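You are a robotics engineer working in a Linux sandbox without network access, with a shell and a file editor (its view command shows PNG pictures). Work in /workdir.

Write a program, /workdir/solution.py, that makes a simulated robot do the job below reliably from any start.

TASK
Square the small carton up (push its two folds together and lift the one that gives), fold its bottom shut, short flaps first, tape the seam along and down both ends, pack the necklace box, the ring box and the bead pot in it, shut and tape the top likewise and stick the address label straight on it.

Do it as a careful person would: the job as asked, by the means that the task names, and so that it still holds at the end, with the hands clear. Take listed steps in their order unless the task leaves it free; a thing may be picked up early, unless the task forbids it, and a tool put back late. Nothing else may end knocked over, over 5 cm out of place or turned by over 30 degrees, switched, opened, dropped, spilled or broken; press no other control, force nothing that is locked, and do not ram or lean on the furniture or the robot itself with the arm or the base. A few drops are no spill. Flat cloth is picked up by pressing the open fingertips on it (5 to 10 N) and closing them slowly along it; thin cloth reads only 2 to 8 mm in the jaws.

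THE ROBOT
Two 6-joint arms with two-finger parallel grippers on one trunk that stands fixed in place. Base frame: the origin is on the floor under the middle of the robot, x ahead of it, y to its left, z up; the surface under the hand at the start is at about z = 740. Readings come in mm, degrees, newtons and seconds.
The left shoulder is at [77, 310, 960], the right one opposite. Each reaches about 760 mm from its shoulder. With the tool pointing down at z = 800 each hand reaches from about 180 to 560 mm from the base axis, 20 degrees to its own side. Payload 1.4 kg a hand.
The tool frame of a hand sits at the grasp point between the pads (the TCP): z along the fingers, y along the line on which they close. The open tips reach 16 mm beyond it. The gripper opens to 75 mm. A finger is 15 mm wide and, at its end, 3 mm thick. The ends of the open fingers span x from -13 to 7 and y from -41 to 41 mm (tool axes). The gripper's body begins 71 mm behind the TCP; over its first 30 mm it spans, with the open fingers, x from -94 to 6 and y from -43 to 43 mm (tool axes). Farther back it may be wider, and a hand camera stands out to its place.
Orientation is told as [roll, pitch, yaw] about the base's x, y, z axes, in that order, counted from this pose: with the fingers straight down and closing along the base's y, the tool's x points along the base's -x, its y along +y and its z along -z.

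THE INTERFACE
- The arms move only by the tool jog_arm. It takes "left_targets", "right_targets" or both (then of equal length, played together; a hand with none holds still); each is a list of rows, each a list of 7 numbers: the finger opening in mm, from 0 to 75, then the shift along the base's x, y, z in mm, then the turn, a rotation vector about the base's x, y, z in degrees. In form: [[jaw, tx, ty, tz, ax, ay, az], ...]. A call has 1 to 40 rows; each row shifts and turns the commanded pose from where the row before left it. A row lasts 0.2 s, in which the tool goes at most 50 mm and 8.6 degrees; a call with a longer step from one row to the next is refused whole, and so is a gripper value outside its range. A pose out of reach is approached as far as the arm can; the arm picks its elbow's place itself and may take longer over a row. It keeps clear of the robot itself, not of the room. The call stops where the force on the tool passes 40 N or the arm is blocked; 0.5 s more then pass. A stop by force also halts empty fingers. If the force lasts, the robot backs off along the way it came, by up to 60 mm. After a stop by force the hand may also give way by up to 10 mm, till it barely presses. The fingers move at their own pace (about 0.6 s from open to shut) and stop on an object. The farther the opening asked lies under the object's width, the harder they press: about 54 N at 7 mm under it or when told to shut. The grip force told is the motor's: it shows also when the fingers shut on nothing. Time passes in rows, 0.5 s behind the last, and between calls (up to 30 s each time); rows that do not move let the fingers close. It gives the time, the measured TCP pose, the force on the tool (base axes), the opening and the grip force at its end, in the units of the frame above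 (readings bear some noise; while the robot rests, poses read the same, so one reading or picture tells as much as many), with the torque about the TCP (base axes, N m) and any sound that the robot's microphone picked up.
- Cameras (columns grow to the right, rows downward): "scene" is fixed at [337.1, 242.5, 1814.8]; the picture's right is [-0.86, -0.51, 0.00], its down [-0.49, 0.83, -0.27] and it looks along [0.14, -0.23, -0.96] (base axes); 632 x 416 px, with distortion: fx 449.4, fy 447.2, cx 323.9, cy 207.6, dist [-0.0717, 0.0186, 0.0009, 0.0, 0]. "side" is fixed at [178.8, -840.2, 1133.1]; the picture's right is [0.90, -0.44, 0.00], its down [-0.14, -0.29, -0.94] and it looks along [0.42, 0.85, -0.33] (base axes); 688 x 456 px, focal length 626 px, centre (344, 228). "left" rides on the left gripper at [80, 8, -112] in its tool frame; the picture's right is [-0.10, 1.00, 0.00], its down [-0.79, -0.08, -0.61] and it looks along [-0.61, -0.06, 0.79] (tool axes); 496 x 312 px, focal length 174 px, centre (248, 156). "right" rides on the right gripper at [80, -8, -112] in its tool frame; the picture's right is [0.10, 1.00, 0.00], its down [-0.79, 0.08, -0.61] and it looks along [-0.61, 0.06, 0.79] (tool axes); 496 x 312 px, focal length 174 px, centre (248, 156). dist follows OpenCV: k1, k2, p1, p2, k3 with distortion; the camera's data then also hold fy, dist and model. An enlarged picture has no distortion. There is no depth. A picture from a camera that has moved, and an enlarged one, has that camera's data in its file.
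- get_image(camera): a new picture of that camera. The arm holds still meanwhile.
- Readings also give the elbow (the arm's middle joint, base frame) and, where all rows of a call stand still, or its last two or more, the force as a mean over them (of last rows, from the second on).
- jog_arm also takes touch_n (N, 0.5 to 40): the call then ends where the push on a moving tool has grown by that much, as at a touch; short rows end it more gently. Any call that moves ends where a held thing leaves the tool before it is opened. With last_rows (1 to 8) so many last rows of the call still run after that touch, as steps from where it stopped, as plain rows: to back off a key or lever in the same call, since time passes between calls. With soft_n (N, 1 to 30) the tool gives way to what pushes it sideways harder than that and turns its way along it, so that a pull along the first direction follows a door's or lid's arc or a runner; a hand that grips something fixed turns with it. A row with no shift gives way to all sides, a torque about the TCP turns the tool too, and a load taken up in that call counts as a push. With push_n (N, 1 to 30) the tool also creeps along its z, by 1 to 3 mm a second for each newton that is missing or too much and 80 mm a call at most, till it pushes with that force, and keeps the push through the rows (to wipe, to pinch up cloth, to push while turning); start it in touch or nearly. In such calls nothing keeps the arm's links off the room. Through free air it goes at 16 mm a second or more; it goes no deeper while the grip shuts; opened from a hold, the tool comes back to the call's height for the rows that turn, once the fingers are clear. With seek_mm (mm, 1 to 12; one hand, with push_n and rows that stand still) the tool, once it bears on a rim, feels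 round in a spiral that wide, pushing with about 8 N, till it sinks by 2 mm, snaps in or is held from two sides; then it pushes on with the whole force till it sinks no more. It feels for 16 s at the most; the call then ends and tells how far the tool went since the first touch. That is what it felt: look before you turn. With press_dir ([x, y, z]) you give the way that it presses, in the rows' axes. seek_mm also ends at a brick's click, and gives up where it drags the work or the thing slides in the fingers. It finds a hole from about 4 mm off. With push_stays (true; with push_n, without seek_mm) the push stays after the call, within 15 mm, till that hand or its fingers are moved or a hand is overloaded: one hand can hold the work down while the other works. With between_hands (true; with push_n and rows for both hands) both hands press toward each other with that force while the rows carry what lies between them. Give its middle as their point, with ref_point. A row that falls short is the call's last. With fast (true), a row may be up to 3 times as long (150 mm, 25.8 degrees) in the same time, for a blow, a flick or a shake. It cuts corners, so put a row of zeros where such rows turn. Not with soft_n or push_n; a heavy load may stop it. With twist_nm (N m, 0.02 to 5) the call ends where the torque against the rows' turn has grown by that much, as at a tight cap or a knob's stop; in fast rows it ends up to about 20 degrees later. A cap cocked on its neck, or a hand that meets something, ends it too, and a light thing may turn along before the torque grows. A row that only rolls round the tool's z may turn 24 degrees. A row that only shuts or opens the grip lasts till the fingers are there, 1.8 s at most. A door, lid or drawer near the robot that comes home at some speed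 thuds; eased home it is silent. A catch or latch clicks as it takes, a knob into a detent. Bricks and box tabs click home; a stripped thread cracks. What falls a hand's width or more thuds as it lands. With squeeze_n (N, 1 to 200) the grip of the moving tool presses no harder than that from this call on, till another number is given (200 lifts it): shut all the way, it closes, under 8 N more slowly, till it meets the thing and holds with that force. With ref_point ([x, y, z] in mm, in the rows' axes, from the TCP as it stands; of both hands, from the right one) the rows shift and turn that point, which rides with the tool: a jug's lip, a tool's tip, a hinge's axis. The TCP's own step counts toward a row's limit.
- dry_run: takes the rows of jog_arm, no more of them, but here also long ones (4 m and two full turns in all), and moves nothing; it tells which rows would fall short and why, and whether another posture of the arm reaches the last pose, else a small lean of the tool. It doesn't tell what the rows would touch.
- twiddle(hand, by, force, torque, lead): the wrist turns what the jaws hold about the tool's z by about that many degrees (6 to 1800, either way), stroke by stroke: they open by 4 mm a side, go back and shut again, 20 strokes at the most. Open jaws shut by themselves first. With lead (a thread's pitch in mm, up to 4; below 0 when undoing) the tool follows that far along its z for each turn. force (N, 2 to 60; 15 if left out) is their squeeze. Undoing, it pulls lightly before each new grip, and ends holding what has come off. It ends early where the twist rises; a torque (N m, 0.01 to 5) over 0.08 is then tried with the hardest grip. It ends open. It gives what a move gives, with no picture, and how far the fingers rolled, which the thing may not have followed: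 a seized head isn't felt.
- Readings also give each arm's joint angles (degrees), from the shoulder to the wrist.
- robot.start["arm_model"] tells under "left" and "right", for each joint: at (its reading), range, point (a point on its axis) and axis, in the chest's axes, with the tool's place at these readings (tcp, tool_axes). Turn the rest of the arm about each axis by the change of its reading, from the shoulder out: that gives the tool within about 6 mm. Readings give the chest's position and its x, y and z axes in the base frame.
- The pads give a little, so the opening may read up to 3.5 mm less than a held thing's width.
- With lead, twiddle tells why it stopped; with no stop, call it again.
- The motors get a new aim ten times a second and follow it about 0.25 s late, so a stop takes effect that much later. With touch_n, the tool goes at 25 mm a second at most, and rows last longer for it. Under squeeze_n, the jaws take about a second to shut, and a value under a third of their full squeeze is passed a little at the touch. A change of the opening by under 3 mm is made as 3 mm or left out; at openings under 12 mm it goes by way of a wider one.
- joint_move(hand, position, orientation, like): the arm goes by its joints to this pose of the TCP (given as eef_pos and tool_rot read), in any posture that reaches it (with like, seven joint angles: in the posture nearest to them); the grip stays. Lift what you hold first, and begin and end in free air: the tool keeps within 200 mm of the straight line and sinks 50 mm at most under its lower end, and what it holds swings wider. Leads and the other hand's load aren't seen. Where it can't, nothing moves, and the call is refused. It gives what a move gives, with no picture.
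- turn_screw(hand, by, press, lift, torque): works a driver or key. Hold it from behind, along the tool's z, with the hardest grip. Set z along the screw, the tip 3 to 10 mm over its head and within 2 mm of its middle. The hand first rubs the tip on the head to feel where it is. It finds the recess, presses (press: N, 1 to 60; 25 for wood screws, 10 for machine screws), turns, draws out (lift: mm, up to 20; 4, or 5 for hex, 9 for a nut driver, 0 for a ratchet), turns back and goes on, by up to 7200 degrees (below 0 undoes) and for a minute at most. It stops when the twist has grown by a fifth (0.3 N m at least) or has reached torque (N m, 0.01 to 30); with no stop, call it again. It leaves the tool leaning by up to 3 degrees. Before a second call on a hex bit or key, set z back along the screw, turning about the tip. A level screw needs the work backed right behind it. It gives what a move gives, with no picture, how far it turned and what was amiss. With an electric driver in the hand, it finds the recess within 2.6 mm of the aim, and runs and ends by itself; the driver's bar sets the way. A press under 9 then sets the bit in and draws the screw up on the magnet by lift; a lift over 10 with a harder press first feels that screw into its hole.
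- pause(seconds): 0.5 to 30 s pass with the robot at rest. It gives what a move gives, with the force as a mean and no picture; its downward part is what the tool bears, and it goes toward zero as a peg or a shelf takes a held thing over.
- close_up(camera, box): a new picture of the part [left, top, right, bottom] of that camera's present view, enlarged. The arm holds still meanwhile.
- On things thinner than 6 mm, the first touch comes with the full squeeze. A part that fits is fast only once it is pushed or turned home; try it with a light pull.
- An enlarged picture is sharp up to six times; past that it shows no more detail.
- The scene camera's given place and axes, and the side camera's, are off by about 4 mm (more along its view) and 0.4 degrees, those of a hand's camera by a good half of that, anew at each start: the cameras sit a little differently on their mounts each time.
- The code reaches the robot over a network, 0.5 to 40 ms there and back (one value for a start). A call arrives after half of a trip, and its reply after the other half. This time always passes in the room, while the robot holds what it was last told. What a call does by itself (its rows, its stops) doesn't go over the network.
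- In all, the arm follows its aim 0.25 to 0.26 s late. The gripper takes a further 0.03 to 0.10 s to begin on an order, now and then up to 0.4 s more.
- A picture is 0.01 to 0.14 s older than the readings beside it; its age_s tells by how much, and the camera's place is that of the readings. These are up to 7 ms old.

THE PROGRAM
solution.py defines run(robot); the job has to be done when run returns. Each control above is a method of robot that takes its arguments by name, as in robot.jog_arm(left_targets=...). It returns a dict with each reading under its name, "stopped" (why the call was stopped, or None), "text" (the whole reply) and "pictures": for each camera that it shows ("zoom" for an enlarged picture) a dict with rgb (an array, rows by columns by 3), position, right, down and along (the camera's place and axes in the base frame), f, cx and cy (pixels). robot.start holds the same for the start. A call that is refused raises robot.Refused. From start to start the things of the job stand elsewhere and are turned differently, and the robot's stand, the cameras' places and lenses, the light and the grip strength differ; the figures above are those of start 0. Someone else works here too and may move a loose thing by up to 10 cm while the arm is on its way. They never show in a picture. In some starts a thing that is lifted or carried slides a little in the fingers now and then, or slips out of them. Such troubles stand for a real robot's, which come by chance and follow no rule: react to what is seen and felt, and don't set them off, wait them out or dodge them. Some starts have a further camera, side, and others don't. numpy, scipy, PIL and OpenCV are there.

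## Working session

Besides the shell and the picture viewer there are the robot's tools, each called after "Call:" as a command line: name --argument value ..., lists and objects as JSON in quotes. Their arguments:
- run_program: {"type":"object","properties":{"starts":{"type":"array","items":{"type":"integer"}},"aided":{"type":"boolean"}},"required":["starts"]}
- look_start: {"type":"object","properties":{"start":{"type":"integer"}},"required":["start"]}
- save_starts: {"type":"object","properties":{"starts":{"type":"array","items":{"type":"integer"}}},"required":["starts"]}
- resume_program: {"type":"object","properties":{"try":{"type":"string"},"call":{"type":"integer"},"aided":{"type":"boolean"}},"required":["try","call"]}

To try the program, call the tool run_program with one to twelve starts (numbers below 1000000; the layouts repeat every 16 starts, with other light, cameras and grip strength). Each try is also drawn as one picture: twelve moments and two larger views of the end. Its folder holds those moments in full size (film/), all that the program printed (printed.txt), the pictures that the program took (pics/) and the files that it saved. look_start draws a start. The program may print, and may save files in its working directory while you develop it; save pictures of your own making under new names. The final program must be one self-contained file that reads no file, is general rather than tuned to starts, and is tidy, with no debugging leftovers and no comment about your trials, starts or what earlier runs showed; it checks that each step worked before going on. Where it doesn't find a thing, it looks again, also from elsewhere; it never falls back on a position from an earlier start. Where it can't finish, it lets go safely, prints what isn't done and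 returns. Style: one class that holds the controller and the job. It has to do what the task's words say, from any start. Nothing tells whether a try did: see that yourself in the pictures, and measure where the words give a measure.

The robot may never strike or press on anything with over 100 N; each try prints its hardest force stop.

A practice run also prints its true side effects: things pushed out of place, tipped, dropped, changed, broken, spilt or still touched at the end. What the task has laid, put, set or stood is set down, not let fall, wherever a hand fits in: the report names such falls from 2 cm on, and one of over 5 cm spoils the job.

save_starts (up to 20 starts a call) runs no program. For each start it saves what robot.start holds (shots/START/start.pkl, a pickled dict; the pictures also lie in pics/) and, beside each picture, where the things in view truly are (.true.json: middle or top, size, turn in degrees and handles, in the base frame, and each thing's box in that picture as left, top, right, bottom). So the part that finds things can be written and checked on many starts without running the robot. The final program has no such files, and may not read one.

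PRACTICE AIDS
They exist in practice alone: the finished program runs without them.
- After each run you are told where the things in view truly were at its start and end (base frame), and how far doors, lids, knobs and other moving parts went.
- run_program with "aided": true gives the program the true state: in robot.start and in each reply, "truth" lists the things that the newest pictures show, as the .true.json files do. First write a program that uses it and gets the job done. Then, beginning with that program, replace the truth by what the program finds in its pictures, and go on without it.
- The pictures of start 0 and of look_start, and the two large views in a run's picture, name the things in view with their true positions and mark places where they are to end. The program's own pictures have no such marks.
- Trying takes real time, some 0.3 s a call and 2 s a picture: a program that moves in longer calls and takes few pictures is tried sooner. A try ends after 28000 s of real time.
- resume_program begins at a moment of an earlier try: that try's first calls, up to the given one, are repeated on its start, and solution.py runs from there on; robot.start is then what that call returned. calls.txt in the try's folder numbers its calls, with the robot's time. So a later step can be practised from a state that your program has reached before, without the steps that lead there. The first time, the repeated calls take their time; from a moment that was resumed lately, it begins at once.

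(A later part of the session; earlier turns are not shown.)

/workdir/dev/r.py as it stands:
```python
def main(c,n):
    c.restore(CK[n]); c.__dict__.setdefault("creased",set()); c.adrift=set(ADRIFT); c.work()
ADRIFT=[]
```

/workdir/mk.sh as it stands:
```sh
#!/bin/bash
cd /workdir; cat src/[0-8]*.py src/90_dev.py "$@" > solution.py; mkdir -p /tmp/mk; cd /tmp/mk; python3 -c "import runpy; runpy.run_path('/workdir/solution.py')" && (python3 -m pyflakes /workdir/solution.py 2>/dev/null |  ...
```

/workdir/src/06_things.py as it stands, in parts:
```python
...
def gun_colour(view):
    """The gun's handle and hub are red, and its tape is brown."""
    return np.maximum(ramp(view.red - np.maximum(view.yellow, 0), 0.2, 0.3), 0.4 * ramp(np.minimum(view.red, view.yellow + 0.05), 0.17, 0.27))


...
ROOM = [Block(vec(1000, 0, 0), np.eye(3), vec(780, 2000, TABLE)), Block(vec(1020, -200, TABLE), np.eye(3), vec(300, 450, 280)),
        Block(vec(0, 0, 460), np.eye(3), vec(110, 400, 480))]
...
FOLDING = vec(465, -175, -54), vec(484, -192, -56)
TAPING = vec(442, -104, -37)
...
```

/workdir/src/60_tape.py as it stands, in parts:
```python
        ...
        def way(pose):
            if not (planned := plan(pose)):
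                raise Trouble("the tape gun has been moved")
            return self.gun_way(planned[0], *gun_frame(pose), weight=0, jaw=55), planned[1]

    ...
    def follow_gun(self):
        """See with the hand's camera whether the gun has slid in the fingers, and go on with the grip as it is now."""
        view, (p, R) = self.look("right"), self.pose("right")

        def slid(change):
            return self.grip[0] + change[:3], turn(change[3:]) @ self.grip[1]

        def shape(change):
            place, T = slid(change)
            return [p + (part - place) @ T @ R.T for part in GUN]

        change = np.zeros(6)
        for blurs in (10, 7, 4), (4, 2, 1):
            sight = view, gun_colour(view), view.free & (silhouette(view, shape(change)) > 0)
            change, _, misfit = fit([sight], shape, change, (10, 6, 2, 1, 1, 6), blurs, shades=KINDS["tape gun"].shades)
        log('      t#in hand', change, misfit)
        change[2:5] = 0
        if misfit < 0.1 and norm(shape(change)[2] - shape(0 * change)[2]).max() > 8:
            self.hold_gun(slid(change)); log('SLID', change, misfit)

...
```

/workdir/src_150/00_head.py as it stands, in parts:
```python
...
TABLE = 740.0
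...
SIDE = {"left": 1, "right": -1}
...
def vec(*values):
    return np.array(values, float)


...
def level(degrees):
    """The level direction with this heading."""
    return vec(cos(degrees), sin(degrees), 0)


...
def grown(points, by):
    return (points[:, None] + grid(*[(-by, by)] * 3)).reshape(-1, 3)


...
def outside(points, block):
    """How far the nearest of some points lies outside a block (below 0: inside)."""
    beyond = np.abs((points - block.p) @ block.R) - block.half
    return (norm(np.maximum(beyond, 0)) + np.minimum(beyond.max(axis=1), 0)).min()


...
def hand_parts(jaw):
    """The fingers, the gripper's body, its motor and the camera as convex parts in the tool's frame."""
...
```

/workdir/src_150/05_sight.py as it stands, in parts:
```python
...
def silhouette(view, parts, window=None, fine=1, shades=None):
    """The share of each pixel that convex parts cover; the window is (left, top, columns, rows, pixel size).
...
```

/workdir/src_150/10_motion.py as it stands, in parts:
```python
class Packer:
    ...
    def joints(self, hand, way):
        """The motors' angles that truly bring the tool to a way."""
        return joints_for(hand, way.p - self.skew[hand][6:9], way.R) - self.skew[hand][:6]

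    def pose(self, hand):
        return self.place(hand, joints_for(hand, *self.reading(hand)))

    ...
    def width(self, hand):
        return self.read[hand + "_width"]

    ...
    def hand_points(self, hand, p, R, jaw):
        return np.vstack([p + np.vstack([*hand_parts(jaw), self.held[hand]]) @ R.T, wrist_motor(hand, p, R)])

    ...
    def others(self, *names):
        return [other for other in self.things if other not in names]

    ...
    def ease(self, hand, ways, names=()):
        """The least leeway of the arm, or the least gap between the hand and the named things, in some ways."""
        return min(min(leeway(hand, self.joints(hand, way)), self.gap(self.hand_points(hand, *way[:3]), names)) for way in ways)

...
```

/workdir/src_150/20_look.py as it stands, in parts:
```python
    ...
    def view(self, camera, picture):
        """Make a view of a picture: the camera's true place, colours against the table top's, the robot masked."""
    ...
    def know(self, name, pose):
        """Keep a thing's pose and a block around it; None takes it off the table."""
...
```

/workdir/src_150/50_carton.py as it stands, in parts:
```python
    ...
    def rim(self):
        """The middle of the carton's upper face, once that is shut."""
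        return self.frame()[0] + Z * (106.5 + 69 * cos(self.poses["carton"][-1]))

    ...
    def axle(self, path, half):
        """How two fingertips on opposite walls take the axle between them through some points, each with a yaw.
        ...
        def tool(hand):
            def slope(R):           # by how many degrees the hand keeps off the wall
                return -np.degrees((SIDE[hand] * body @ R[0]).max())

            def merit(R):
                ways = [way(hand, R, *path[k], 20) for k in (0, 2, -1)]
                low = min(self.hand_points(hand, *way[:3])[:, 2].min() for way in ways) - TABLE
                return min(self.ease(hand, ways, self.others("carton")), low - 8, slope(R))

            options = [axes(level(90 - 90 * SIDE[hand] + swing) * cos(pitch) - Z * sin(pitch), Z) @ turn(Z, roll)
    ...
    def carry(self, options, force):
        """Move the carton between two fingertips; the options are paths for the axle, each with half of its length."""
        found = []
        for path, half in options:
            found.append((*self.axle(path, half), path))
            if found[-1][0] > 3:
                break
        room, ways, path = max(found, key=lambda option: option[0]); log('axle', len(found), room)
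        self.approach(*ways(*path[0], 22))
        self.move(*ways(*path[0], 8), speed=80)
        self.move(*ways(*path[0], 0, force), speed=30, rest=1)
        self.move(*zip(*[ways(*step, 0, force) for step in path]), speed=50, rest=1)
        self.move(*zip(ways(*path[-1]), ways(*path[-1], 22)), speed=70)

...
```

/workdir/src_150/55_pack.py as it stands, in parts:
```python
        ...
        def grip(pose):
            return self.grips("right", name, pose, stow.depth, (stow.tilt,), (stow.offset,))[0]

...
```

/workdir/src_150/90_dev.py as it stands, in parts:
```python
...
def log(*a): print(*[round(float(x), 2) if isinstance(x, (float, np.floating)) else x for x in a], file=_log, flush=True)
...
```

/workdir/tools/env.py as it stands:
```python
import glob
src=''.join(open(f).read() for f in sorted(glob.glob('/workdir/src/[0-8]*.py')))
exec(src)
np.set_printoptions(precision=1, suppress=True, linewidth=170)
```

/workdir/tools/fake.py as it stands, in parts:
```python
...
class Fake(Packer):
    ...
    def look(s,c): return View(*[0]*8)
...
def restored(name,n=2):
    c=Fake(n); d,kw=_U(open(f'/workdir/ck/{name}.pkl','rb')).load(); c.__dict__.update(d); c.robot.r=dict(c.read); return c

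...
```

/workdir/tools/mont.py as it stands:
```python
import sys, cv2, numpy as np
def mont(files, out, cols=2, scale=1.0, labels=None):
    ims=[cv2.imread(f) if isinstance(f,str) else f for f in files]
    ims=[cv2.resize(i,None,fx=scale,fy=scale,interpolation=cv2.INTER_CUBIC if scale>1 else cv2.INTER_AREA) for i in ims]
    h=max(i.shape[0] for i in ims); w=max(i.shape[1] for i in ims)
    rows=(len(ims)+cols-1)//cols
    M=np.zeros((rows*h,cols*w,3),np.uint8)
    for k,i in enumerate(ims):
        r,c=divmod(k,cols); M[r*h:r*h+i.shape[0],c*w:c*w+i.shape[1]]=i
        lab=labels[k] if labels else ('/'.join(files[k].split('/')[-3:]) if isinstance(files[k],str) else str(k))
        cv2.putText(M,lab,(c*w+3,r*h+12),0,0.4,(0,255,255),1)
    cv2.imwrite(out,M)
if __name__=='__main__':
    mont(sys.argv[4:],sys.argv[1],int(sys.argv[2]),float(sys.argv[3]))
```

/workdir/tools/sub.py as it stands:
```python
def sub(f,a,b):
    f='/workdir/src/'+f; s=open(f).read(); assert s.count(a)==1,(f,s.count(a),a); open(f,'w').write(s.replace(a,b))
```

View /workdir/runs/151_start87/film.png

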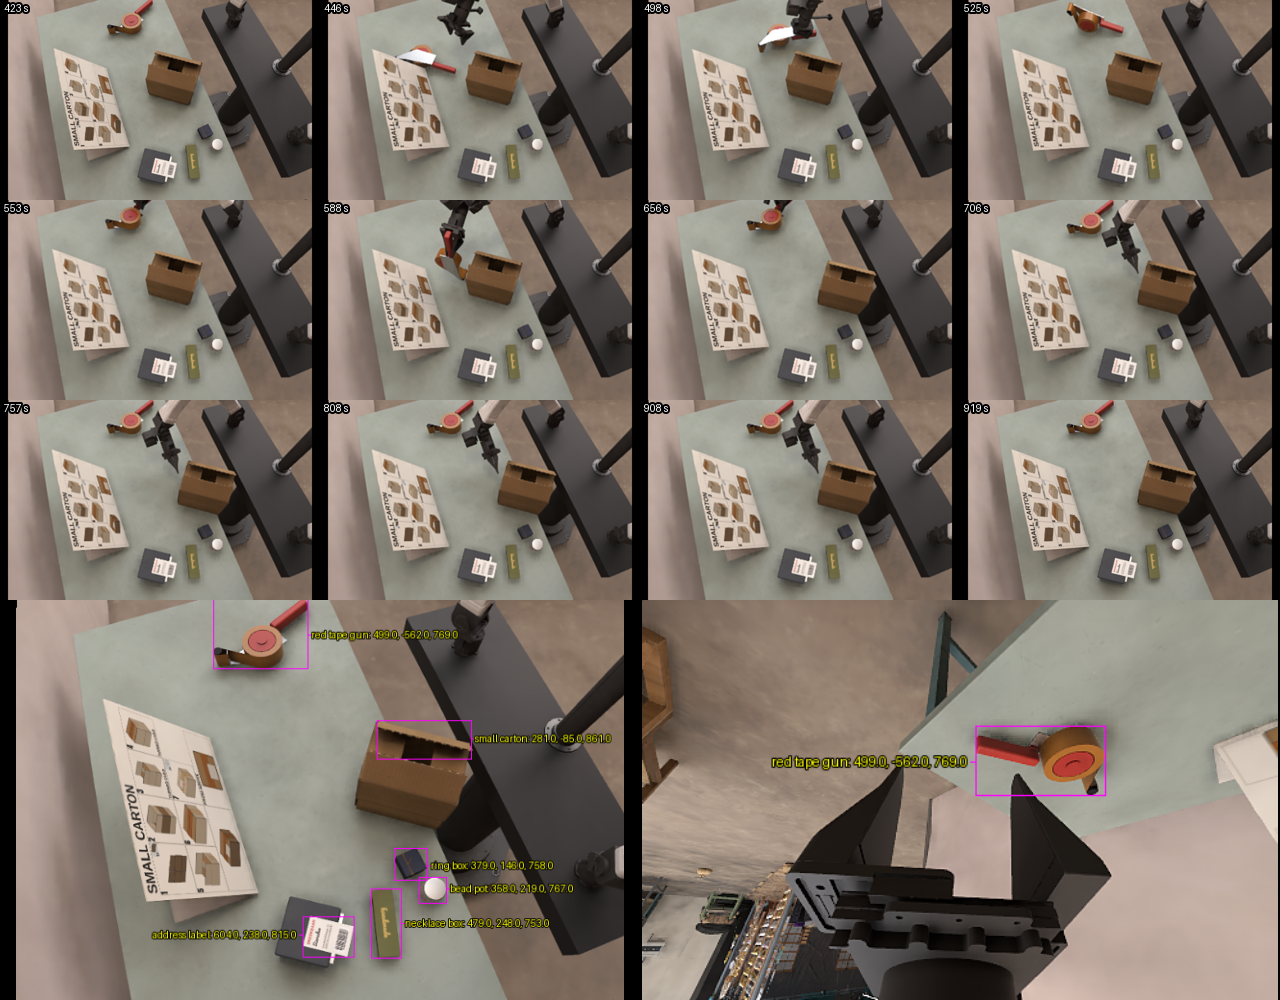

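```bash
cd /workdir && grep 't#in hand' runs/151_start87/log.txt; grep -h 't#in hand' runs/14[3-9]_*/log.txt runs/150*/log.txt | head -40; cat > /tmp/t.py <<'EOF'
exec(open('/workdir/tools/fake.py').read())
c=restored('151_87_325',7)
print(c.poses['carton'])
height, holds = c.rim()[2] - 55, ((0, -25, 103.5), (-90, 0, 73.5), (-90, -50, 73.5), (0, 20, 103.5),(-90,50,73.5))
line = np.linspace(c.poses["carton"][:3], TAPING, 5)
for swing, aside, half in holds:
    path=[(vec(x, y, height) + aside * level(yaw + swing + 90), yaw + swing) for x, y, yaw in line]
    room,ways=c.axle(path,half); w=ways(*path[0],22)
    print(swing,aside,room)
    old=dict(c.way); c.way=dict(zip(SIDE,w))
    for h in SIDE: print('  ',h,c.way[h].p.round(),c.way[h].R[:,2].round(2),c.room(h,c.joints(h,c.way[h]),0).round()[[0,1,2,-7,-6,-5,-4,-3,-2,-1]],list(c.things)[-1])
    c.way=old
print(list(c.things))
EOF
python3 /tmp/t.py
```

```text
      t#in hand [  2.1 -11.3  -0.3  -0.2  -0.7 -11.3] 0.05
      t#in hand [-7.8 -3.  -1.2  1.4  1.1  1.8] 0.03
      t#in hand [ 6.3  4.9 -1.5 -0.6 -0.4 -7.3] 0.03
      t#in hand [ 2.5  3.2 -2.2 -0.1  0.6  1. ] 0.07
[325.7 -19.5 -34.6   0.   -1.3  85.   85.   38.   38.    0. ]
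0 -25 3.974358977208658
   left [199.  39. 874.] [ 0.2 -0.7 -0.7] [ 97. 447. -21.  -1. 211. 211. 234. 249.  65.   3.] carton
   right [ 418. -128.  864.] [-0.1  0.8 -0.6] [ 47. 167. 217.  -1. 211. 211. 249. 234.  72.  53.] carton
-90 0 16.399043081159753
   left [388.  72. 870.] [-0.1 -0.9 -0.4] [ 78. 161. 186.   0. 183. 151. 202. 201. 100.  65.] carton
   right [ 271. -116.  863.] [ 0.1  0.8 -0.6] [ 51. 312.  80.   0. 183. 151. 201. 202.  87.  40.] carton
-90 -50 5.082500948765093
   left [347. 101. 868.] [-0.1 -0.9 -0.4] [ 91. 195. 134.   0. 177. 151. 200. 202.  94.  62.] carton
   right [233. -87. 866.] [ 0.1  0.7 -0.7] [ 88. 395.   2.   0. 177. 151. 202. 200.  64.   6.] carton
0 20 5.707376921788054
   left [223.  74. 874.] [ 0.2 -0.7 -0.7] [ 87. 395.  27.  -1. 218. 211. 244. 248.  41.  11.] carton
   right [445. -88. 870.] [-0.   1.  -0.3] [ 43. 133. 214.  -1. 218. 211. 248. 244.  96.  42.] carton
-90 50 16.353858723883533
   left [423.  48. 856.] [-0.1 -1.  -0.3] [ 29. 150. 199.   0. 201. 151. 212. 204.  96.  40.] carton
   right [ 310. -144.  860.] [ 0.2  0.9 -0.4] [ 31. 292. 106.   0. 201. 151. 204. 212.  74.  68.] carton
['feeder', 'necklace box', 'ring box', 'bead pot', 'label', 'tape gun', 'carton']
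```

```bash
cd /workdir && cat dev/q8b.py; cat > /tmp/t.py <<'EOF'
exec(open('/workdir/tools/fake.py').read())
for name,n in (('137_87_183',7),('137_85_161',5),('141_82_239',2)):
  c=restored(name,n)
  for a,b,lower in ((FOLDING[0],TAPING,0),(TAPING,c.rolling,0),(FOLDING[1],TAPING,90),(TAPING,c.rolling,90)):
    c.know('carton',(*a,0,0,85,85,38,38,lower))
    height, holds = c.rim()[2] - 55, ((0, -25, 103.5), (-90, 0, 73.5), (-90, -50, 73.5), (0, 20, 103.5))
    line = np.linspace(c.poses["carton"][:3], b, 5)
    print(name,a,b,lower,[round(c.axle([(vec(x, y, height) + aside * level(yaw + swing + 90), yaw + swing) for x, y, yaw in line],half)[0],1) for swing, aside, half in holds])
EOF
python3 /tmp/t.py
```

```text
exec(open('/workdir/tools/fake.py').read())
import sys
for n in map(int,sys.argv[1:]):
    t=time.time(); c=Fake(n); g=c.poses['tape gun']; 
    c.know('tape gun',{5:(444,-408,5,0,0),1:(548,-613,5,0,0),14:(449,-613,5,0,0)}.get(n,g)); c.gun_home=None
    print('== layout',n,c.poses['tape gun']); c.work(); print(c.steps[-3:],len(c.steps),c.robot.n,round(c.least,1),round(time.time()-t)); print({k:v for k,v in c.stat.items() if v[0]<6 or v[1]<15})
137_87_183 [ 465. -175.  -54.] [ 442. -104.  -37.] 0 [np.float64(6.8), np.float64(-6.5), np.float64(-6.5), np.float64(8.1)]
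137_87_183 [ 442. -104.  -37.] [ 432. -192.  -54.] 0 [np.float64(6.8), np.float64(-6.5), np.float64(5.6), np.float64(8.1)]
137_87_183 [ 484. -192.  -56.] [ 442. -104.  -37.] 90 [np.float64(7.0), np.float64(-6.5), np.float64(-6.5), np.float64(5.7)]
137_87_183 [ 442. -104.  -37.] [ 432. -192.  -54.] 90 [np.float64(7.9), np.float64(-6.5), np.float64(-4.5), np.float64(5.7)]
137_85_161 [ 465. -175.  -54.] [ 442. -104.  -37.] 0 [np.float64(5.9), np.float64(-6.2), np.float64(-6.2), np.float64(5.9)]
137_85_161 [ 442. -104.  -37.] [ 432. -192.  -54.] 0 [np.float64(5.9), np.float64(-6.2), np.float64(-5.1), np.float64(5.9)]
137_85_161 [ 484. -192.  -56.] [ 442. -104.  -37.] 90 [np.float64(5.7), np.float64(-6.2), np.float64(-6.2), np.float64(-1.3)]
137_85_161 [ 442. -104.  -37.] [ 432. -192.  -54.] 90 [np.float64(5.7), np.float64(-6.2), np.float64(-6.2), np.float64(-1.3)]
141_82_239 [ 465. -175.  -54.] [ 442. -104.  -37.] 0 [np.float64(6.8), np.float64(-6.1), np.float64(-6.1), np.float64(8.5)]
141_82_239 [ 442. -104.  -37.] [ 432. -192.  -54.] 0 [np.float64(8.1), np.float64(-6.1), np.float64(-0.9), np.float64(8.5)]
141_82_239 [ 484. -192.  -56.] [ 442. -104.  -37.] 90 [np.float64(8.5), np.float64(-6.1), np.float64(-6.1), np.float64(5.7)]
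141_82_239 [ 442. -104.  -37.] [ 432. -192.  -54.] 90 [np.float64(8.5), np.float64(-6.1), np.float64(-1.4), np.float64(5.7)]
```

```bash
cd /workdir && cat > /tmp/ed.py <<'EOF'
exec(open('/workdir/tools/sub.py').read())
sub('50_carton.py','''                low = min(self.hand_points(hand, *way[:3])[:, 2].min() for way in ways) - TABLE
                return min(self.ease(hand, ways, self.others("carton")), low - 8, slope(R))
''','''                points = np.vstack([self.hand_points(hand, *way[:3]) for way in ways])
                free = min(outside(points, block) - wanted for block, wanted in zip(ROOM, (8, 0, 40)))
                return min(self.ease(hand, ways, self.others("carton")), free, slope(R))
''')
sub('50_carton.py','if found[-1][0] > 3:','if found[-1][0] > 5:')
EOF
python3 /tmp/ed.py; python3 /tmp/t.py | cut -c1-150; (timeout 500 python3 dev/q8b.py 1 > /tmp/g1.txt 2>&1 & timeout 500 python3 dev/q8b.py 14 > /tmp/g2.txt 2>&1; wait); cat /tmp/g1.txt /tmp/g2.txt
cat > dev/a.py <<'EOF'
CK={'87':'151_87_325'}
STOP[0]='roll the'
EOF
./mk.sh dev/r.py dev/a.py; head -3 runs/151_start87/calls.txt; wc -l runs/151_start87/calls.txt; sed -n 323,328p runs/151_start87/calls.txt | cut -c1-100
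```

```text
137_87_183 [ 465. -175.  -54.] [ 442. -104.  -37.] 0 [np.float64(6.8), np.float64(-6.5), np.float64(-6.5), np.float64(8.1)]
137_87_183 [ 442. -104.  -37.] [ 432. -192.  -54.] 0 [np.float64(6.8), np.float64(-6.5), np.float64(5.6), np.float64(8.1)]
137_87_183 [ 484. -192.  -56.] [ 442. -104.  -37.] 90 [np.float64(7.0), np.float64(-7.0), np.float64(-6.5), np.float64(5.7)]
137_87_183 [ 442. -104.  -37.] [ 432. -192.  -54.] 90 [np.float64(7.9), np.float64(-6.5), np.float64(-4.5), np.float64(5.7)]
137_85_161 [ 465. -175.  -54.] [ 442. -104.  -37.] 0 [np.float64(5.9), np.float64(-6.2), np.float64(-6.2), np.float64(5.9)]
137_85_161 [ 442. -104.  -37.] [ 432. -192.  -54.] 0 [np.float64(5.9), np.float64(-6.2), np.float64(-5.1), np.float64(5.9)]
137_85_161 [ 484. -192.  -56.] [ 442. -104.  -37.] 90 [np.float64(5.7), np.float64(-7.3), np.float64(-6.2), np.float64(-1.3)]
137_85_161 [ 442. -104.  -37.] [ 432. -192.  -54.] 90 [np.float64(5.7), np.float64(-6.2), np.float64(-6.2), np.float64(-1.3)]
141_82_239 [ 465. -175.  -54.] [ 442. -104.  -37.] 0 [np.float64(6.8), np.float64(-6.1), np.float64(-6.1), np.float64(8.5)]
141_82_239 [ 442. -104.  -37.] [ 432. -192.  -54.] 0 [np.float64(8.1), np.float64(-6.1), np.float64(-0.9), np.float64(8.5)]
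141_82_239 [ 484. -192.  -56.] [ 442. -104.  -37.] 90 [np.float64(8.5), np.float64(-6.1), np.float64(-6.1), np.float64(5.7)]
141_82_239 [ 442. -104.  -37.] [ 432. -192.  -54.] 90 [np.float64(8.5), np.float64(-6.1), np.float64(-1.4), np.float64(5.7)]
== layout 1 [ 548. -613.    5.    0.    0.]
The carton is packed, taped and labelled.
['tape the top', 'stick the label on', 'put the tape gun back'] 24 435 4.5 65
{'pickr': [9, -11, 'tape gun', 0, 0, array([0., 0., 0., 0., 0., 0.])], 'pickTr': [9, -11, 'tape gun', 0, 0, array([0., 0., 0., 0., 0., 0.])]}
== layout 14 [ 449. -613.    5.    0.    0.]
The carton is packed, taped and labelled.
['slide the carton to where it can tape the top', 'tape the top', 'stick the label on'] 23 422 4.5 70
{'pickr': [13, -11, 'tape gun', 0, 0, array([0., 0., 0., 0., 0., 0.])], 'pickl': [21, 13, 'label', 0, 0, array([0., 0., 0., 0., 0., 0.])], 'square_upl': [41, 10, 'label', 83, 16, array([ 4.,  2.,  3., 12.,  6.,  3.])], 'bend_overl': [40, 11, 'label', 28, 5, array([1., 2., 0., 3., 1., 1.])], 'carryTl': [15, 6, 'label', 43, 9, array([0., 1., 2., 5., 3., 1.])], 'pickTr': [8, -11, 'tape gun', 0, 0, array([0., 0., 0., 0., 0., 0.])], 'bendTl': [7, 3, 'label', 79, 14, array([0., 3., 2., 9., 1., 1.])]}
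built
1 2.7 s jog_arm
2 3.4 s joint_move
3 6.2 s jog_arm
370 runs/151_start87/calls.txt
323 665.0 s close_up
324 666.3 s close_up
325 666.6 s close_up
326 674.2 s jog_arm
327 706.5 s jog_arm
328 707.8 s jog_arm
```

Call:
resume_program --try "151_start87" --call 325 --aided true

```text
start 87: the program ran to its end; ended at 947 s after 165 calls; force stops 0; side effects: none; picture: runs/152_start87/film.png
truly, at the start (base frame, mm): small carton middle [447.0, -38.0, 742.0], turned 1.0 degrees; necklace box middle [479.0, 248.0, 753.0], turned 75.0 degrees; small carton inside top [447.0, -83.0, 813.0], turned 1.0 degrees; ring box middle [379.0, 146.0, 758.0], turned -175.0 degrees; bead pot middle [358.0, 219.0, 767.0], turned -178.0 degrees; address label middle [604.0, 238.0, 815.0], turned -122.0 degrees; small carton left bottom flap middle [418.0, -121.0, 748.0], turned to 0.0 degrees (shut 90.0, open 0.0); small carton left wall middle [416.0, -39.0, 748.0], turned to 2.0 degrees (shut 90.0, open 0.0); small carton front bottom flap middle [448.0, -124.0, 742.0], turned to 0.0 degrees (shut 90.0, open 0.0); small carton left top flap middle [415.0, 44.0, 748.0], turned to 0.0 degrees (shut 90.0, open 0.0); small carton front top flap middle [445.0, 48.0, 742.0], turned to 0.0 degrees (shut 90.0, open 0.0); small carton back bottom flap middle [588.0, -122.0, 751.0], turned to 0.0 degrees (shut 90.0, open 0.0); small carton back wall middle [586.0, -36.0, 751.0], turned to 178.0 degrees (shut 90.0, open 0.0); small carton back top flap middle [585.0, 51.0, 751.0], turned to 0.0 degrees (shut 90.0, open 0.0); small carton right top flap middle [615.0, 47.0, 744.0], turned to -0.0 degrees (shut 90.0, open 0.0); label feeder middle [636.0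, 217.0, 777.0], turned -122.0 degrees
truly, at the end (base frame, mm): small carton middle [401.0, -176.0, 861.0], turned -36.0 degrees; necklace box middle [479.0, 248.0, 753.0], turned 75.0 degrees; small carton inside top [443.0, -118.0, 906.0], turned -36.0 degrees; ring box middle [379.0, 146.0, 758.0], turned -175.0 degrees; bead pot middle [358.0, 219.0, 767.0], turned -178.0 degrees; address label middle [604.0, 238.0, 815.0], turned -122.0 degrees; red tape gun middle [480.0, -570.0, 769.0], turned -109.0 degrees
truly, parts that move: small carton left bottom flap turns from 90 (shut) to 0 (open) degrees: 0 at the start, 0 to 90 on the way, 90 at the end; small carton left wall turns from 90 (shut) to 0 (open) degrees: 2 at the start, 2 to 89.4 on the way, 89.4 at the end; small carton front bottom flap turns from 90 (shut) to 0 (open) degrees: 0 at the start, 0 to 90.3 on the way, 90.3 at the end; small carton left top flap turns from 90 (shut) to 0 (open) degrees: 0 at the start, 0 to 0 on the way, 0 at the end; small carton front top flap turns from 90 (shut) to 0 (open) degrees: 0 at the start, 0 to 1 on the way, 1 at the end; small carton back bottom flap turns from 90 (shut) to 0 (open) degrees: 0 at the start, 0 to 90.3 on the way, 90.3 at the end; small carton back wall turns from 90 (shut) to 0 (open) degrees: 178 at the start, 90.6 to 178 on the way, 90.6 at the end; small carton back top flap turns from 90 (shut) to 0 (open) degrees: 0 at the start, 0 to 1.1 on the way, 0.6 at the end
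trouble: the tape gun has been moved
```

```bash
cd /workdir && cut -c1-170 runs/152_start87/log.txt | grep -v 'heard: rip$'
```

```text
STEP #325 665s slide the carton to where it can tape the bottom
axle 2 16.4
confirm 509
   m#335 0.04 [ 449 -108  -35    0   -2   85   85   38   38    0]  wall 88.8 bot 87 86 41 34 top 0 2 0 1
STEP #336 700s tape the bottom
seen tape gun [ 392.3 -535.7  -77.     0.     0. ] 0.79
TROUBLE #342 the tape gun has been moved ['tape:1813', 'tape_seam:1770', 'lift_gun:1620', 'pick:1026', 'way:1617']
   m#348 0.04 [ 449 -108  -35    0   -2   85   85   38   38    0]  wall 88.8 bot 87 86 41 34 top 0 2 0 1
STEP #349 730s turn the fallen tape gun back
seen tape gun [ 356.  -485.8  125.2  180.    -5. ] 0.15
seen tape gun [ 355.4 -485.8  125.2  180.    -5. ] 0.17
      t#in hand [ 2.8  3.3 -1.6 -0.1  0.2  2. ] 0.06
SLID [2.8 3.3 0.  0.  0.  2. ] 0.06
   m#369 0.04 [ 450 -108  -36    0   -2   85   85   38   38    0]  wall 88.8 bot 87 86 41 34 top 0 2 0 1
STEP #370 763s turn the fallen tape gun back
   m#375 0.03 [ 449 -108  -36    0   -2   85   85   38   38    0]  wall 88.8 bot 87 86 41 34 top 0 2 0 1
STEP #376 775s lay the tape gun ready
seen tape gun [ 508.3 -393.8  185.7    0.     0. ] 0.07
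seen tape gun [ 506.3 -394.1  185.6    0.     0. ] 0.07
      t#in hand [ 11.3  23.9  -5.1   0.5  -3.9 -17.7] 0.03
SLID [ 11.3  23.9   0.    0.    0.  -17.7] 0.03
   m#396 0.04 [ 450 -108  -36    0   -1   85   85   38   38    0]  wall 88.8 bot 87 86 41 34 top 0 2 0 1
STEP #397 807s tape the bottom
seen tape gun [ 496.5 -568.8 -109.     0.     0. ] 0.04
seen tape gun [ 495.5 -571.2 -109.4    0.     0. ] 0.04
seen tape gun [ 495.5 -569.3 -109.4    0.     0. ] 0.04
via blocked
      t#in hand [ 0.9 -7.3 -1.1  0.2 -0.4  2.1] 0.02
confirm 0
      t#in hand [ 0.3 -8.5 -0.5  0.2 -0.   2.9] 0.02
      t#418 [135. -46.  92.] 0.9 [137.6  -2.2 -44. ] F [-0.8 -0.4 -1.1]
      t#in hand [ 0.7 -7.1 -0.3  0.6  0.   2.3] 0.02
      t#420 [122. -46.  92.] 1.6 [124.6  -1.9 -43.8] F [-2.  -1.2 -1. ]
      t#in hand [ 1.  -7.8 -1.   0.7 -0.4  2.7] 0.02
      t#422 [115.5 -46.   92. ] 1.9 [123.3  -0.8 -43.3] F [-2.8 -0.6 -0.7]
      t#in hand [ 0.9 -7.7 -0.8  0.9 -0.4  2.6] 0.02
      t#424 [115.5 -46.   92.   -5. ] 1.7 [118.5   0.7 -41.2] F [-4.8 -0.4 -0.6]
      t#in hand [ 0.5 -8.1 -0.6  0.5 -0.   2.4] 0.02
      t#426 [115.5 -18.   90.   -5.   -1. ] 1.1 [118.9   1.3 -13.8] F [-6.4 -0.3 -0.5]
      t#in hand [ 0.7 -6.6 -0.   0.8  0.1  2. ] 0.02
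      t#428 [118.9 -11.   88.   -3.5  -1. ] 0.1 [118.4   2.6  -0.1] F [-3.7 -0.8  0.2]
      t#in hand [ 0.7 -6.5 -0.6  1.  -0.2  2.3] 0.02
      t#430 [118.9  -5.   88.   -3.   -1. ] -0.8 [111.1   2.4   7.1] F [ 0.   1.1 -1.4]
      t#in hand [ 0.7 -7.  -0.8  0.5 -0.3  2.2] 0.02
      t#432 [118.9   0.   88.   -2.5  -1. ] -0.9 [93.8  0.2  9.5] F [-0.3 -0.7 -0.1]
      t#in hand [ 0.7 -7.2 -0.9  0.4 -0.5  2.4] 0.02
      t#434 [93.8 12.  88.  -1.   4. ] 2.3 [80.8 -5.6  9.3] F [-0.1  0.  -4.3]
      t#in hand [ 0.9 -7.3 -1.2  0.6 -0.7  2.4] 0.02
      t#436 [60. 12. 88. -1.  8.] 4.2 [54.1 -4.9  8.3] F [-1.6  0.6 -8.4]
      t#in hand [ 0.8 -8.6 -0.7  0.  -0.3  2.8] 0.02
      t#440 [30. 12. 79. -1.  9.] 5.1 [23.6 -2.2  9.1] F [-1.9  1.2 -7.8]
      t#in hand [ 2.  -3.3 -0.2  0.2  0.1 -1.2] 0.01
      t#442 [ 0. 12. 70. -1.  9.] 5.3 [-3.7 -0.5  9.8] F [-1.4 -0.1 -9.2]
      t#in hand [ 2.5 -2.8 -0.3  0.1 -0.  -1.6] 0.01
SLID [ 2.5 -2.8  0.   0.   0.  -1.6] 0.01
   !#444 heard: rip, rip
      t#444 [-30.  12.  59.  -1.   9.] 3.8 [-34.1   3.7  12.6] F [ -1.4  -0.6 -10.2]
      t#in hand [ 0.1  0.3 -0.2  0.  -0.  -0.1] 1.0
      t#446 [-55.  12.  50.  -1.   9.] 3.1 [-59.    1.9  12.7] F [-1.3  0.1 -9.3]
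      t#in hand [-0.2  0.7  0.3  0.2 -0.   0.4] 1.0
      t#448 [-74.  12.  36.  -1.   7.] 2.0 [-78.1   2.5  12.8] F [-1.3 -0.3 -6.9]
      t#in hand [-1.  -6.  -1.  -0.1 -0.4  4.6] 1.0
      t#450 [-82.  12.  36.  -1.   6.] 1.2 [-85.5   2.2  13.4] F [-0.9  1.3 -5.2]
      t#in hand [-2.  -5.2 -1.2  0.3 -0.5  4.4] 1.0
      t#452 [-87.  12.  36.  -1.   6.] 0.2 [-90.9   2.4  13.4] F [-1.5  1.6 -5. ]
      t#in hand [-2.2 -2.3 -0.6  0.1 -0.3  3.2] 1.0
      t#454 [-92.  12.  36.  -1.   6.] -0.5 [-96.9   1.9  13.4] F [-0.6  0.3 -4.6]
      t#in hand [-1.7 -4.4 -1.   0.3 -0.4  3.7] 1.0
      t#456 [-97.   12.   36.   -1.    4.5] 0.5 [-112.9   -2.5   -8.6] F [-0.1  0.9 -0.8]
      t#in hand [-1.9 -2.3 -1.3 -0.5 -0.3  3.7] 1.0
      t#458 [-115.5  -12.    36.     1.5    1. ] 2.3 [-111.3   -5.8  -11.7] F [ 0.3 -0.  -1.7]
      t#in hand [-2.1 -3.  -0.3  0.   0.3  3.9] 1.0
      t#460 [-115.5  -14.    36.     6.5    1. ] 5.4 [-107.9   -7.6  -13.6] F [ 5.1 -0.  -0.7]
      t#in hand [-2.2 -2.6 -1.  -0.2 -0.5  4.2] 1.0
      t#462 [-115.5  -29.    38.     6.5    1. ] 6.4 [-107.6   -2.7  -22.5] F [ 5.6  0.2 -1.3]
      t#in hand [-2.  -1.  -0.9  0.2 -0.   4.9] 1.0
      t#464 [-115.5  -44.    42.     6.5    1. ] 6.9 [-107.2   -1.2  -39.4] F [ 6.8 -0.  -0.4]
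      t#in hand [-2.  -1.7 -1.6 -0.2 -0.5  5.2] 1.0
   !#466 heard: snap
      t#466 [-115.5  -44.    55.     5.     1. ] 6.7 [-108.4    0.5  -42.2] F [ 5.4  0.3 -0.3]
      t#in hand [-2.  -4.2 -0.5  0.3  0.1  7.2] 1.0
      t#468 [-115.5  -44.    55. ] 4.3 [-116.4    6.2  -40.7] F [-0.2 -0.6 -0.3]
      t#in hand [-1.7 -5.4 -1.2 -0.2  0.1  7.9] 1.0
      t#470 [-145.  -44.   55.] 3.0 [-143.6    3.2  -39.6] F [-0.6  0.  -0.5]
via blocked
      t#in hand [-1.4 -2.9  0.   0.3 -0.1  3.2] 0.01
SLID [-1.4 -2.9  0.   0.   0.   3.2] 0.01
   m#481 0.02 [ 448 -111  -36    0    0   90   90   90   90    0]  wall 89.4 bot 90 90 90 90 top 0 2 1 1
tape [10  8  8  8  8  8  8  8  8  8  8  7  7  7  7  7  7  7  7  7  7  7  7  7  8]
tape [24 24 21 23 19 20 21 24]
tape [16 14 14 14 13 13 14 13]
   m#489 0.02 [ 448 -111  -36    0   -1   90   90   90   90    0]  wall 89.4 bot 90 90 90 90 top 0 1 1 1
moved tape gun [ 489.1 -560.6 -109.4    0.     0. ] 0.18
STEP #490 947s slide the carton to where it can roll the carton over
END cpu 32.2
```

```bash
cd /workdir && ls runs/152_start87/pics | grep right | tr '\n' ' '; sed -n '441,447p' runs/152_start87/calls.txt
```

```text
389_right.json 389_right.png 401_right.json 401_right.png 407_right.json 407_right.png 413_right.json 413_right.png 430_right.json 430_right.png 435_right.json 435_right.png 441_right.json 441_right.png 453_right.json 453_right.png 455_right.json 455_right.png 459_right.json 459_right.png 465_right.json 465_right.png 470_right.json 470_right.png 472_right.json 472_right.png 474_right.json 474_right.png 476_right.json 476_right.png 478_right.json 478_right.png 480_right.json 480_right.png 482_right.json 482_right.png 484_right.json 484_right.png 486_right.json 486_right.png 488_right.json 488_right.png 493_right.json 493_right.png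 495_right.json 495_right.png 497_right.json 497_right.png 499_right.json 499_right.png 501_right.json 501_right.png 503_right.json 503_right.png 505_right.json 505_right.png 507_right.json 507_right.png 509_right.json 509_right.png 511_right.json 511_right.png 513_right.json 513_right.png 515_right.json 515_right.png 517_right.json 517_right.png 519_right.json 519_right.png 521_right.json 521_right.png 523_right.json 523_right.png 530_right.json 530_right.png 542_right.json 542_right.png 441 869.8 s get_image
442 872.2 s jog_arm
443 872.2 s get_image
444 874.9 s jog_arm
445 874.9 s get_image
446 877.2 s jog_arm
447 877.2 s get_image
```

```bash
cd /workdir/runs/152_start87/pics && python3 /workdir/tools/mont.py /tmp/m.png 3 0.9 470_right.png 484_right.png 493_right.png 495_right.png 499_right.png 503_right.png 511_right.png 519_right.png 523_right.png
```

```text
(no output)
```

View /tmp/m.png

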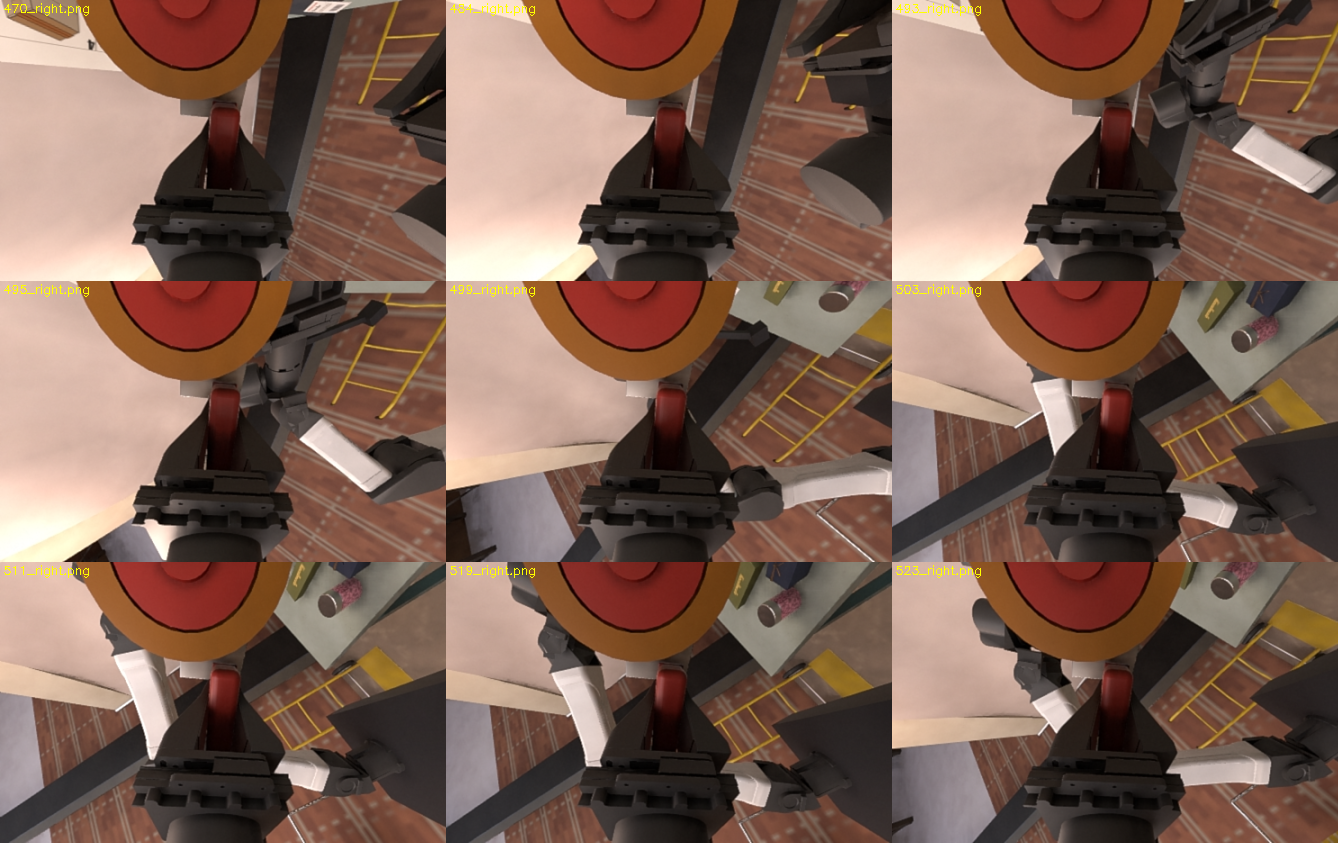

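```bash
cd /workdir && cat > /tmp/ed.py <<'EOF'
exec(open('/workdir/tools/sub.py').read())
sub('60_tape.py','''        view, (p, R) = self.look("right"), self.pose("right")

''','''        view, (p, R) = self.look("right"), self.pose("right")
        free = silhouette(view, [p + grown(part, 5) @ R.T for part in hand_parts(self.width("right"))[:3]]) == 0

''')
sub('60_tape.py','gun_colour(view), view.free & (sil','gun_colour(view), free & (sil')
sub('60_tape.py',"log('      t#in hand', change, misfit)","log('      t#in hand', change, misfit, (shape(change)[2] - shape(0 * change)[2]).mean(axis=0) @ R @ self.grip[1].T)")
EOF
python3 /tmp/ed.py; ./mk.sh dev/go.py; cat tools/summ.py | head -30
```

```text
built
import json,glob,pickle
for s in range(16):
    T={}
    for f in glob.glob(f'shots/{s}/pics/*.true.json'):
        for t in json.load(open(f))['things']: T[t['name']]=t
    d=pickle.load(open(f'shots/{s}/start.pkl','rb'))
    print(s, list(d['pictures']), 'chest',d['chest position'],'L',d['left_eef_pos'],'R',d['right_eef_pos'],'scene',d['pictures']['scene']['position'],d['pictures']['scene']['f'])
    for n,t in T.items():
        if 'moves' in t and 'back wall' not in n: continue
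        print('    ',n,{k:v for k,v in t.items() if k not in('name','box','moves','shut_open')})
```

Call:
run_program --starts '[91,92,93,94,95,96,97,98,99,100,101,102]'

```text
start 91: the program ran to its end; ended at 1418 s after 714 calls; force stops 1, the hardest at 40 N; side effects: none; picture: runs/153_start91/film.png
truly, at the start (base frame, mm): necklace box middle [412.0, 84.0, 753.0], turned 177.0 degrees; small carton inside top [379.0, -292.0, 813.0], turned -63.0 degrees; ring box middle [364.0, -50.0, 758.0], turned 149.0 degrees; bead pot middle [404.0, 209.0, 767.0], turned 14.0 degrees; address label middle [556.0, 36.0, 815.0], turned -127.0 degrees; small carton front bottom flap middle [342.0, -310.0, 742.0], turned to 0.0 degrees (shut 90.0, open 0.0); small carton left bottom flap middle [332.0, -282.0, 748.0], turned to 0.0 degrees (shut 90.0, open 0.0); small carton back bottom flap middle [405.0, -435.0, 751.0], turned to 0.0 degrees (shut 90.0, open 0.0); small carton left wall middle [405.0, -245.0, 748.0], turned to 2.0 degrees (shut 90.0, open 0.0); small carton back wall middle [482.0, -396.0, 751.0], turned to 178.0 degrees (shut 90.0, open 0.0); small carton right bottom flap middle [422.0, -460.0, 744.0], turned to -0.0 degrees (shut 90.0, open 0.0); small carton left top flap middle [479.0, -208.0, 748.0], turned to 0.0 degrees (shut 90.0, open 0.0); small carton front top flap middle [496.0, -233.0, 742.0], turned to 0.0 degrees (shut 90.0, open 0.0); small carton back top flap middle [559.0, -358.0, 751.0], turned to 0.0 degrees (shut 90.0, open 0.0); red tape gun middle [498.0, -563.0, 769.0], turned 5.0 degrees
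truly, at the end (base frame, mm): small carton middle [481.0, -44.0, 792.0], turned -37.0 degrees; necklace box middle [456.0, -72.0, 760.0], turned 146.0 degrees; small carton inside top [438.0, -102.0, 748.0], turned -37.0 degrees; ring box middle [456.0, -143.0, 765.0], turned 145.0 degrees; bead pot middle [411.0, -116.0, 773.0], turned 28.0 degrees; address label middle [458.0, -73.0, 845.0], turned -126.0 degrees; red tape gun middle [502.0, -567.0, 769.0], turned 7.0 degrees
truly, parts that move: small carton front bottom flap turns from 90 (shut) to 0 (open) degrees: 0 at the start, -1.1 to 90.3 on the way, 90 at the end; small carton left bottom flap turns from 90 (shut) to 0 (open) degrees: 0 at the start, 0 to 136 on the way, 89.7 at the end; small carton back bottom flap turns from 90 (shut) to 0 (open) degrees: 0 at the start, -30.2 to 90.3 on the way, 90 at the end; small carton left wall turns from 90 (shut) to 0 (open) degrees: 2 at the start, 2 to 135 on the way, 89.5 at the end; small carton back wall turns from 90 (shut) to 0 (open) degrees: 178 at the start, 45 to 178 on the way, 90.5 at the end; small carton right bottom flap turns from 90 (shut) to 0 (open) degrees: -0 at the start, -0.1 to 125.9 on the way, 89.7 at the end; small carton left top flap turns from 90 (shut) to 0 (open) degrees: 0 at the start, -1.6 to 132.6 on the way, 90 at the end; small carton front top flap turns from 90 (shut) to 0 (open) degrees: 0 at the start, -15.9 to 90.3 on the way, 90.3 at the end
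trouble: an arm was stopped (stopped in row 17 (right hand): the force on the tool passed its limit at 40 N (the readings are from after the stop); the commanded pose is now the measured one)
The carton is packed, taped and labelled.

start 92: the program ran to its end; ended at 780 s after 384 calls; force stops 0; side effects: none; picture: runs/153_start92/film.png
truly, at the start (base frame, mm): necklace box middle [336.0, 152.0, 753.0], turned 171.0 degrees; small carton inside top [393.0, -50.0, 813.0], turned -106.0 degrees; ring box middle [367.0, 334.0, 758.0], turned 117.0 degrees; bead pot middle [475.0, 218.0, 767.0], turned -163.0 degrees; address label middle [570.0, 131.0, 815.0], turned -81.0 degrees; small carton back bottom flap middle [313.0, -173.0, 751.0], turned to 0.0 degrees (shut 90.0, open 0.0); small carton right bottom flap middle [309.0, -203.0, 744.0], turned to -0.0 degrees (shut 90.0, open 0.0); small carton front bottom flap middle [353.0, -38.0, 742.0], turned to 0.0 degrees (shut 90.0, open 0.0); small carton back wall middle [396.0, -197.0, 751.0], turned to 178.0 degrees (shut 90.0, open 0.0); small carton left bottom flap middle [365.0, -11.0, 748.0], turned to 0.0 degrees (shut 90.0, open 0.0); small carton right wall middle [388.0, -226.0, 744.0], turned to 2.0 degrees (shut 90.0, open 0.0); small carton left wall middle [444.0, -34.0, 748.0], turned to 2.0 degrees (shut 90.0, open 0.0); small carton back top flap middle [479.0, -221.0, 751.0], turned to 0.0 degrees (shut 90.0, open 0.0); small carton right top flap middle [467.0, -249.0, 744.0], turned to -0.0 degrees (shut 90.0, open 0.0); small carton front top flap middle [519.0, -87.0, 742.0], turned to 0.0 degrees (shut 90.0, open 0.0); small carton left top flap middle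 [523.0, -57.0, 748.0], turned to 0.0 degrees (shut 90.0, open 0.0)
truly, at the end (base frame, mm): necklace box middle [336.0, 152.0, 753.0], turned 171.0 degrees; small carton inside top [427.0, -106.0, 906.0], turned -39.0 degrees; ring box middle [367.0, 334.0, 758.0], turned 117.0 degrees; bead pot middle [475.0, 218.0, 767.0], turned -163.0 degrees; address label middle [570.0, 131.0, 815.0], turned -81.0 degrees; red tape gun middle [467.0, -564.0, 769.0], turned 43.0 degrees; small carton front bottom flap middle [398.0, -141.0, 937.0], turned to 46.2 degrees (shut 90.0, open 0.0)
truly, parts that move: small carton back bottom flap turns from 90 (shut) to 0 (open) degrees: 0 at the start, -27.5 to 83.1 on the way, 45.8 at the end; small carton right bottom flap turns from 90 (shut) to 0 (open) degrees: -0 at the start, -0 to 124.6 on the way, 86.6 at the end; small carton front bottom flap turns from 90 (shut) to 0 (open) degrees: 0 at the start, -1.1 to 83.7 on the way, 46.2 at the end; small carton back wall turns from 90 (shut) to 0 (open) degrees: 178 at the start, 45 to 178 on the way, 90.4 at the end; small carton left bottom flap turns from 90 (shut) to 0 (open) degrees: 0 at the start, 0 to 134.5 on the way, 86.7 at the end; small carton right wall turns from 90 (shut) to 0 (open) degrees: 2 at the start, 2 to 135 on the way, 89.6 at the end; small carton left wall turns from 90 (shut) to 0 (open) degrees: 2 at the start, 2 to 135 on the way, 89.6 at the end; small carton back top flap turns from 90 (shut) to 0 (open) degrees: 0 at the start, 0 to 1.4 on the way, 0.9 at the end
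trouble: an arm was stopped (stopped in row 3 (right hand): the held thing left the tool; the commanded pose is now the measured one)
trouble: an arm was stopped (stopped in row 6 (right hand): the held thing left the tool; the commanded pose is now the measured one)
trouble: an arm was stopped (stopped in row 15 (right hand): the held thing left the tool; the commanded pose is now the measured one)
trouble: an arm was stopped (stopped in row 1 (right hand): the held thing left the tool; the commanded pose is now the measured one)
trouble: an arm was stopped (stopped in row 25 (left hand): the arm was blocked (hand on something outside); the commanded pose is now the measured one)
Not done: tape the bottom, and all that follows it.

start 93: the program ran to its end; ended at 371 s after 218 calls; force stops 0; side effects: none; picture: runs/153_start93/film.png
truly, at the start (base frame, mm): small carton middle [435.0, -177.0, 742.0], turned -27.0 degrees; necklace box middle [490.0, 86.0, 753.0], turned 107.0 degrees; small carton inside top [415.0, -216.0, 813.0], turned -27.0 degrees; ring box middle [362.0, 19.0, 758.0], turned -77.0 degrees; bead pot middle [619.0, -24.0, 767.0], turned -32.0 degrees; address label middle [622.0, 99.0, 815.0], turned -78.0 degrees; small carton left bottom flap middle [371.0, -236.0, 748.0], turned to 0.0 degrees (shut 90.0, open 0.0); small carton front bottom flap middle [396.0, -254.0, 742.0], turned to 0.0 degrees (shut 90.0, open 0.0); small carton left wall middle [408.0, -163.0, 748.0], turned to 2.0 degrees (shut 90.0, open 0.0); small carton back bottom flap middle [520.0, -318.0, 751.0], turned to 0.0 degrees (shut 90.0, open 0.0); small carton right bottom flap middle [548.0, -328.0, 744.0], turned to -0.0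 degrees (shut 90.0, open 0.0); small carton back wall middle [559.0, -241.0, 751.0], turned to 178.0 degrees (shut 90.0, open 0.0); small carton left top flap middle [446.0, -90.0, 748.0], turned to 0.0 degrees (shut 90.0, open 0.0); small carton front top flap middle [475.0, -100.0, 742.0], turned to 0.0 degrees (shut 90.0, open 0.0); small carton back top flap middle [599.0, -164.0, 751.0], turned to 0.0 degrees (shut 90.0, open 0.0); red tape gun middle [498.0, -563.0, 769.0], turned 5.0 degrees
truly, at the end (base frame, mm): small carton middle [415.0, -197.0, 861.0], turned -54.0 degrees; necklace box middle [458.0, 146.0, 753.0], turned 152.0 degrees; small carton inside top [473.0, -155.0, 906.0], turned -54.0 degrees; ring box middle [339.0, 86.0, 758.0], turned -77.0 degrees; bead pot middle [355.0, 239.0, 767.0], turned 19.0 degrees; address label middle [622.0, 99.0, 815.0], turned -78.0 degrees; red tape gun middle [505.0, -565.0, 769.0], turned 31.0 degrees; small carton front bottom flap middle [415.0, -197.0, 948.0], turned to 1.2 degrees (shut 90.0, open 0.0); small carton right bottom flap middle [544.0, -265.0, 944.0], turned to -0.0 degrees (shut 90.0, open 0.0); small carton right wall middle [544.0, -265.0, 861.0], turned to 65.3 degrees (shut 90.0, open 0.0)
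truly, parts that move: small carton left bottom flap turns from 90 (shut) to 0 (open) degrees: 0 at the start, 0 to 0 on the way, 0 at the end; small carton front bottom flap turns from 90 (shut) to 0 (open) degrees: 0 at the start, 0 to 1.2 on the way, 1.2 at the end; small carton left wall turns from 90 (shut) to 0 (open) degrees: 2 at the start, 2 to 135 on the way, 65.3 at the end; small carton back bottom flap turns from 90 (shut) to 0 (open) degrees: 0 at the start, -20.9 to 0 on the way, -4.6 at the end; small carton right bottom flap turns from 90 (shut) to 0 (open) degrees: -0 at the start, -0 to -0 on the way, -0 at the end; small carton back wall turns from 90 (shut) to 0 (open) degrees: 178 at the start, 45 to 178 on the way, 114.7 at the end; small carton left top flap turns from 90 (shut) to 0 (open) degrees: 0 at the start, 0 to 0 on the way, 0 at the end; small carton front top flap turns from 90 (shut) to 0 (open) degrees: 0 at the start, 0 to 1.7 on the way, 1.7 at the end
trouble: the right arm can't reach its goal
trouble: the right arm can't reach its goal
trouble: the right arm can't reach its goal
trouble: the right arm can't reach its goal
trouble: the right arm can't reach its goal
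Not done: fold the bottom's right flap, and all that follows it.

start 94: the program ran to its end; ended at 1393 s after 691 calls; force stops 0; side effects: none; picture: runs/153_start94/film.png
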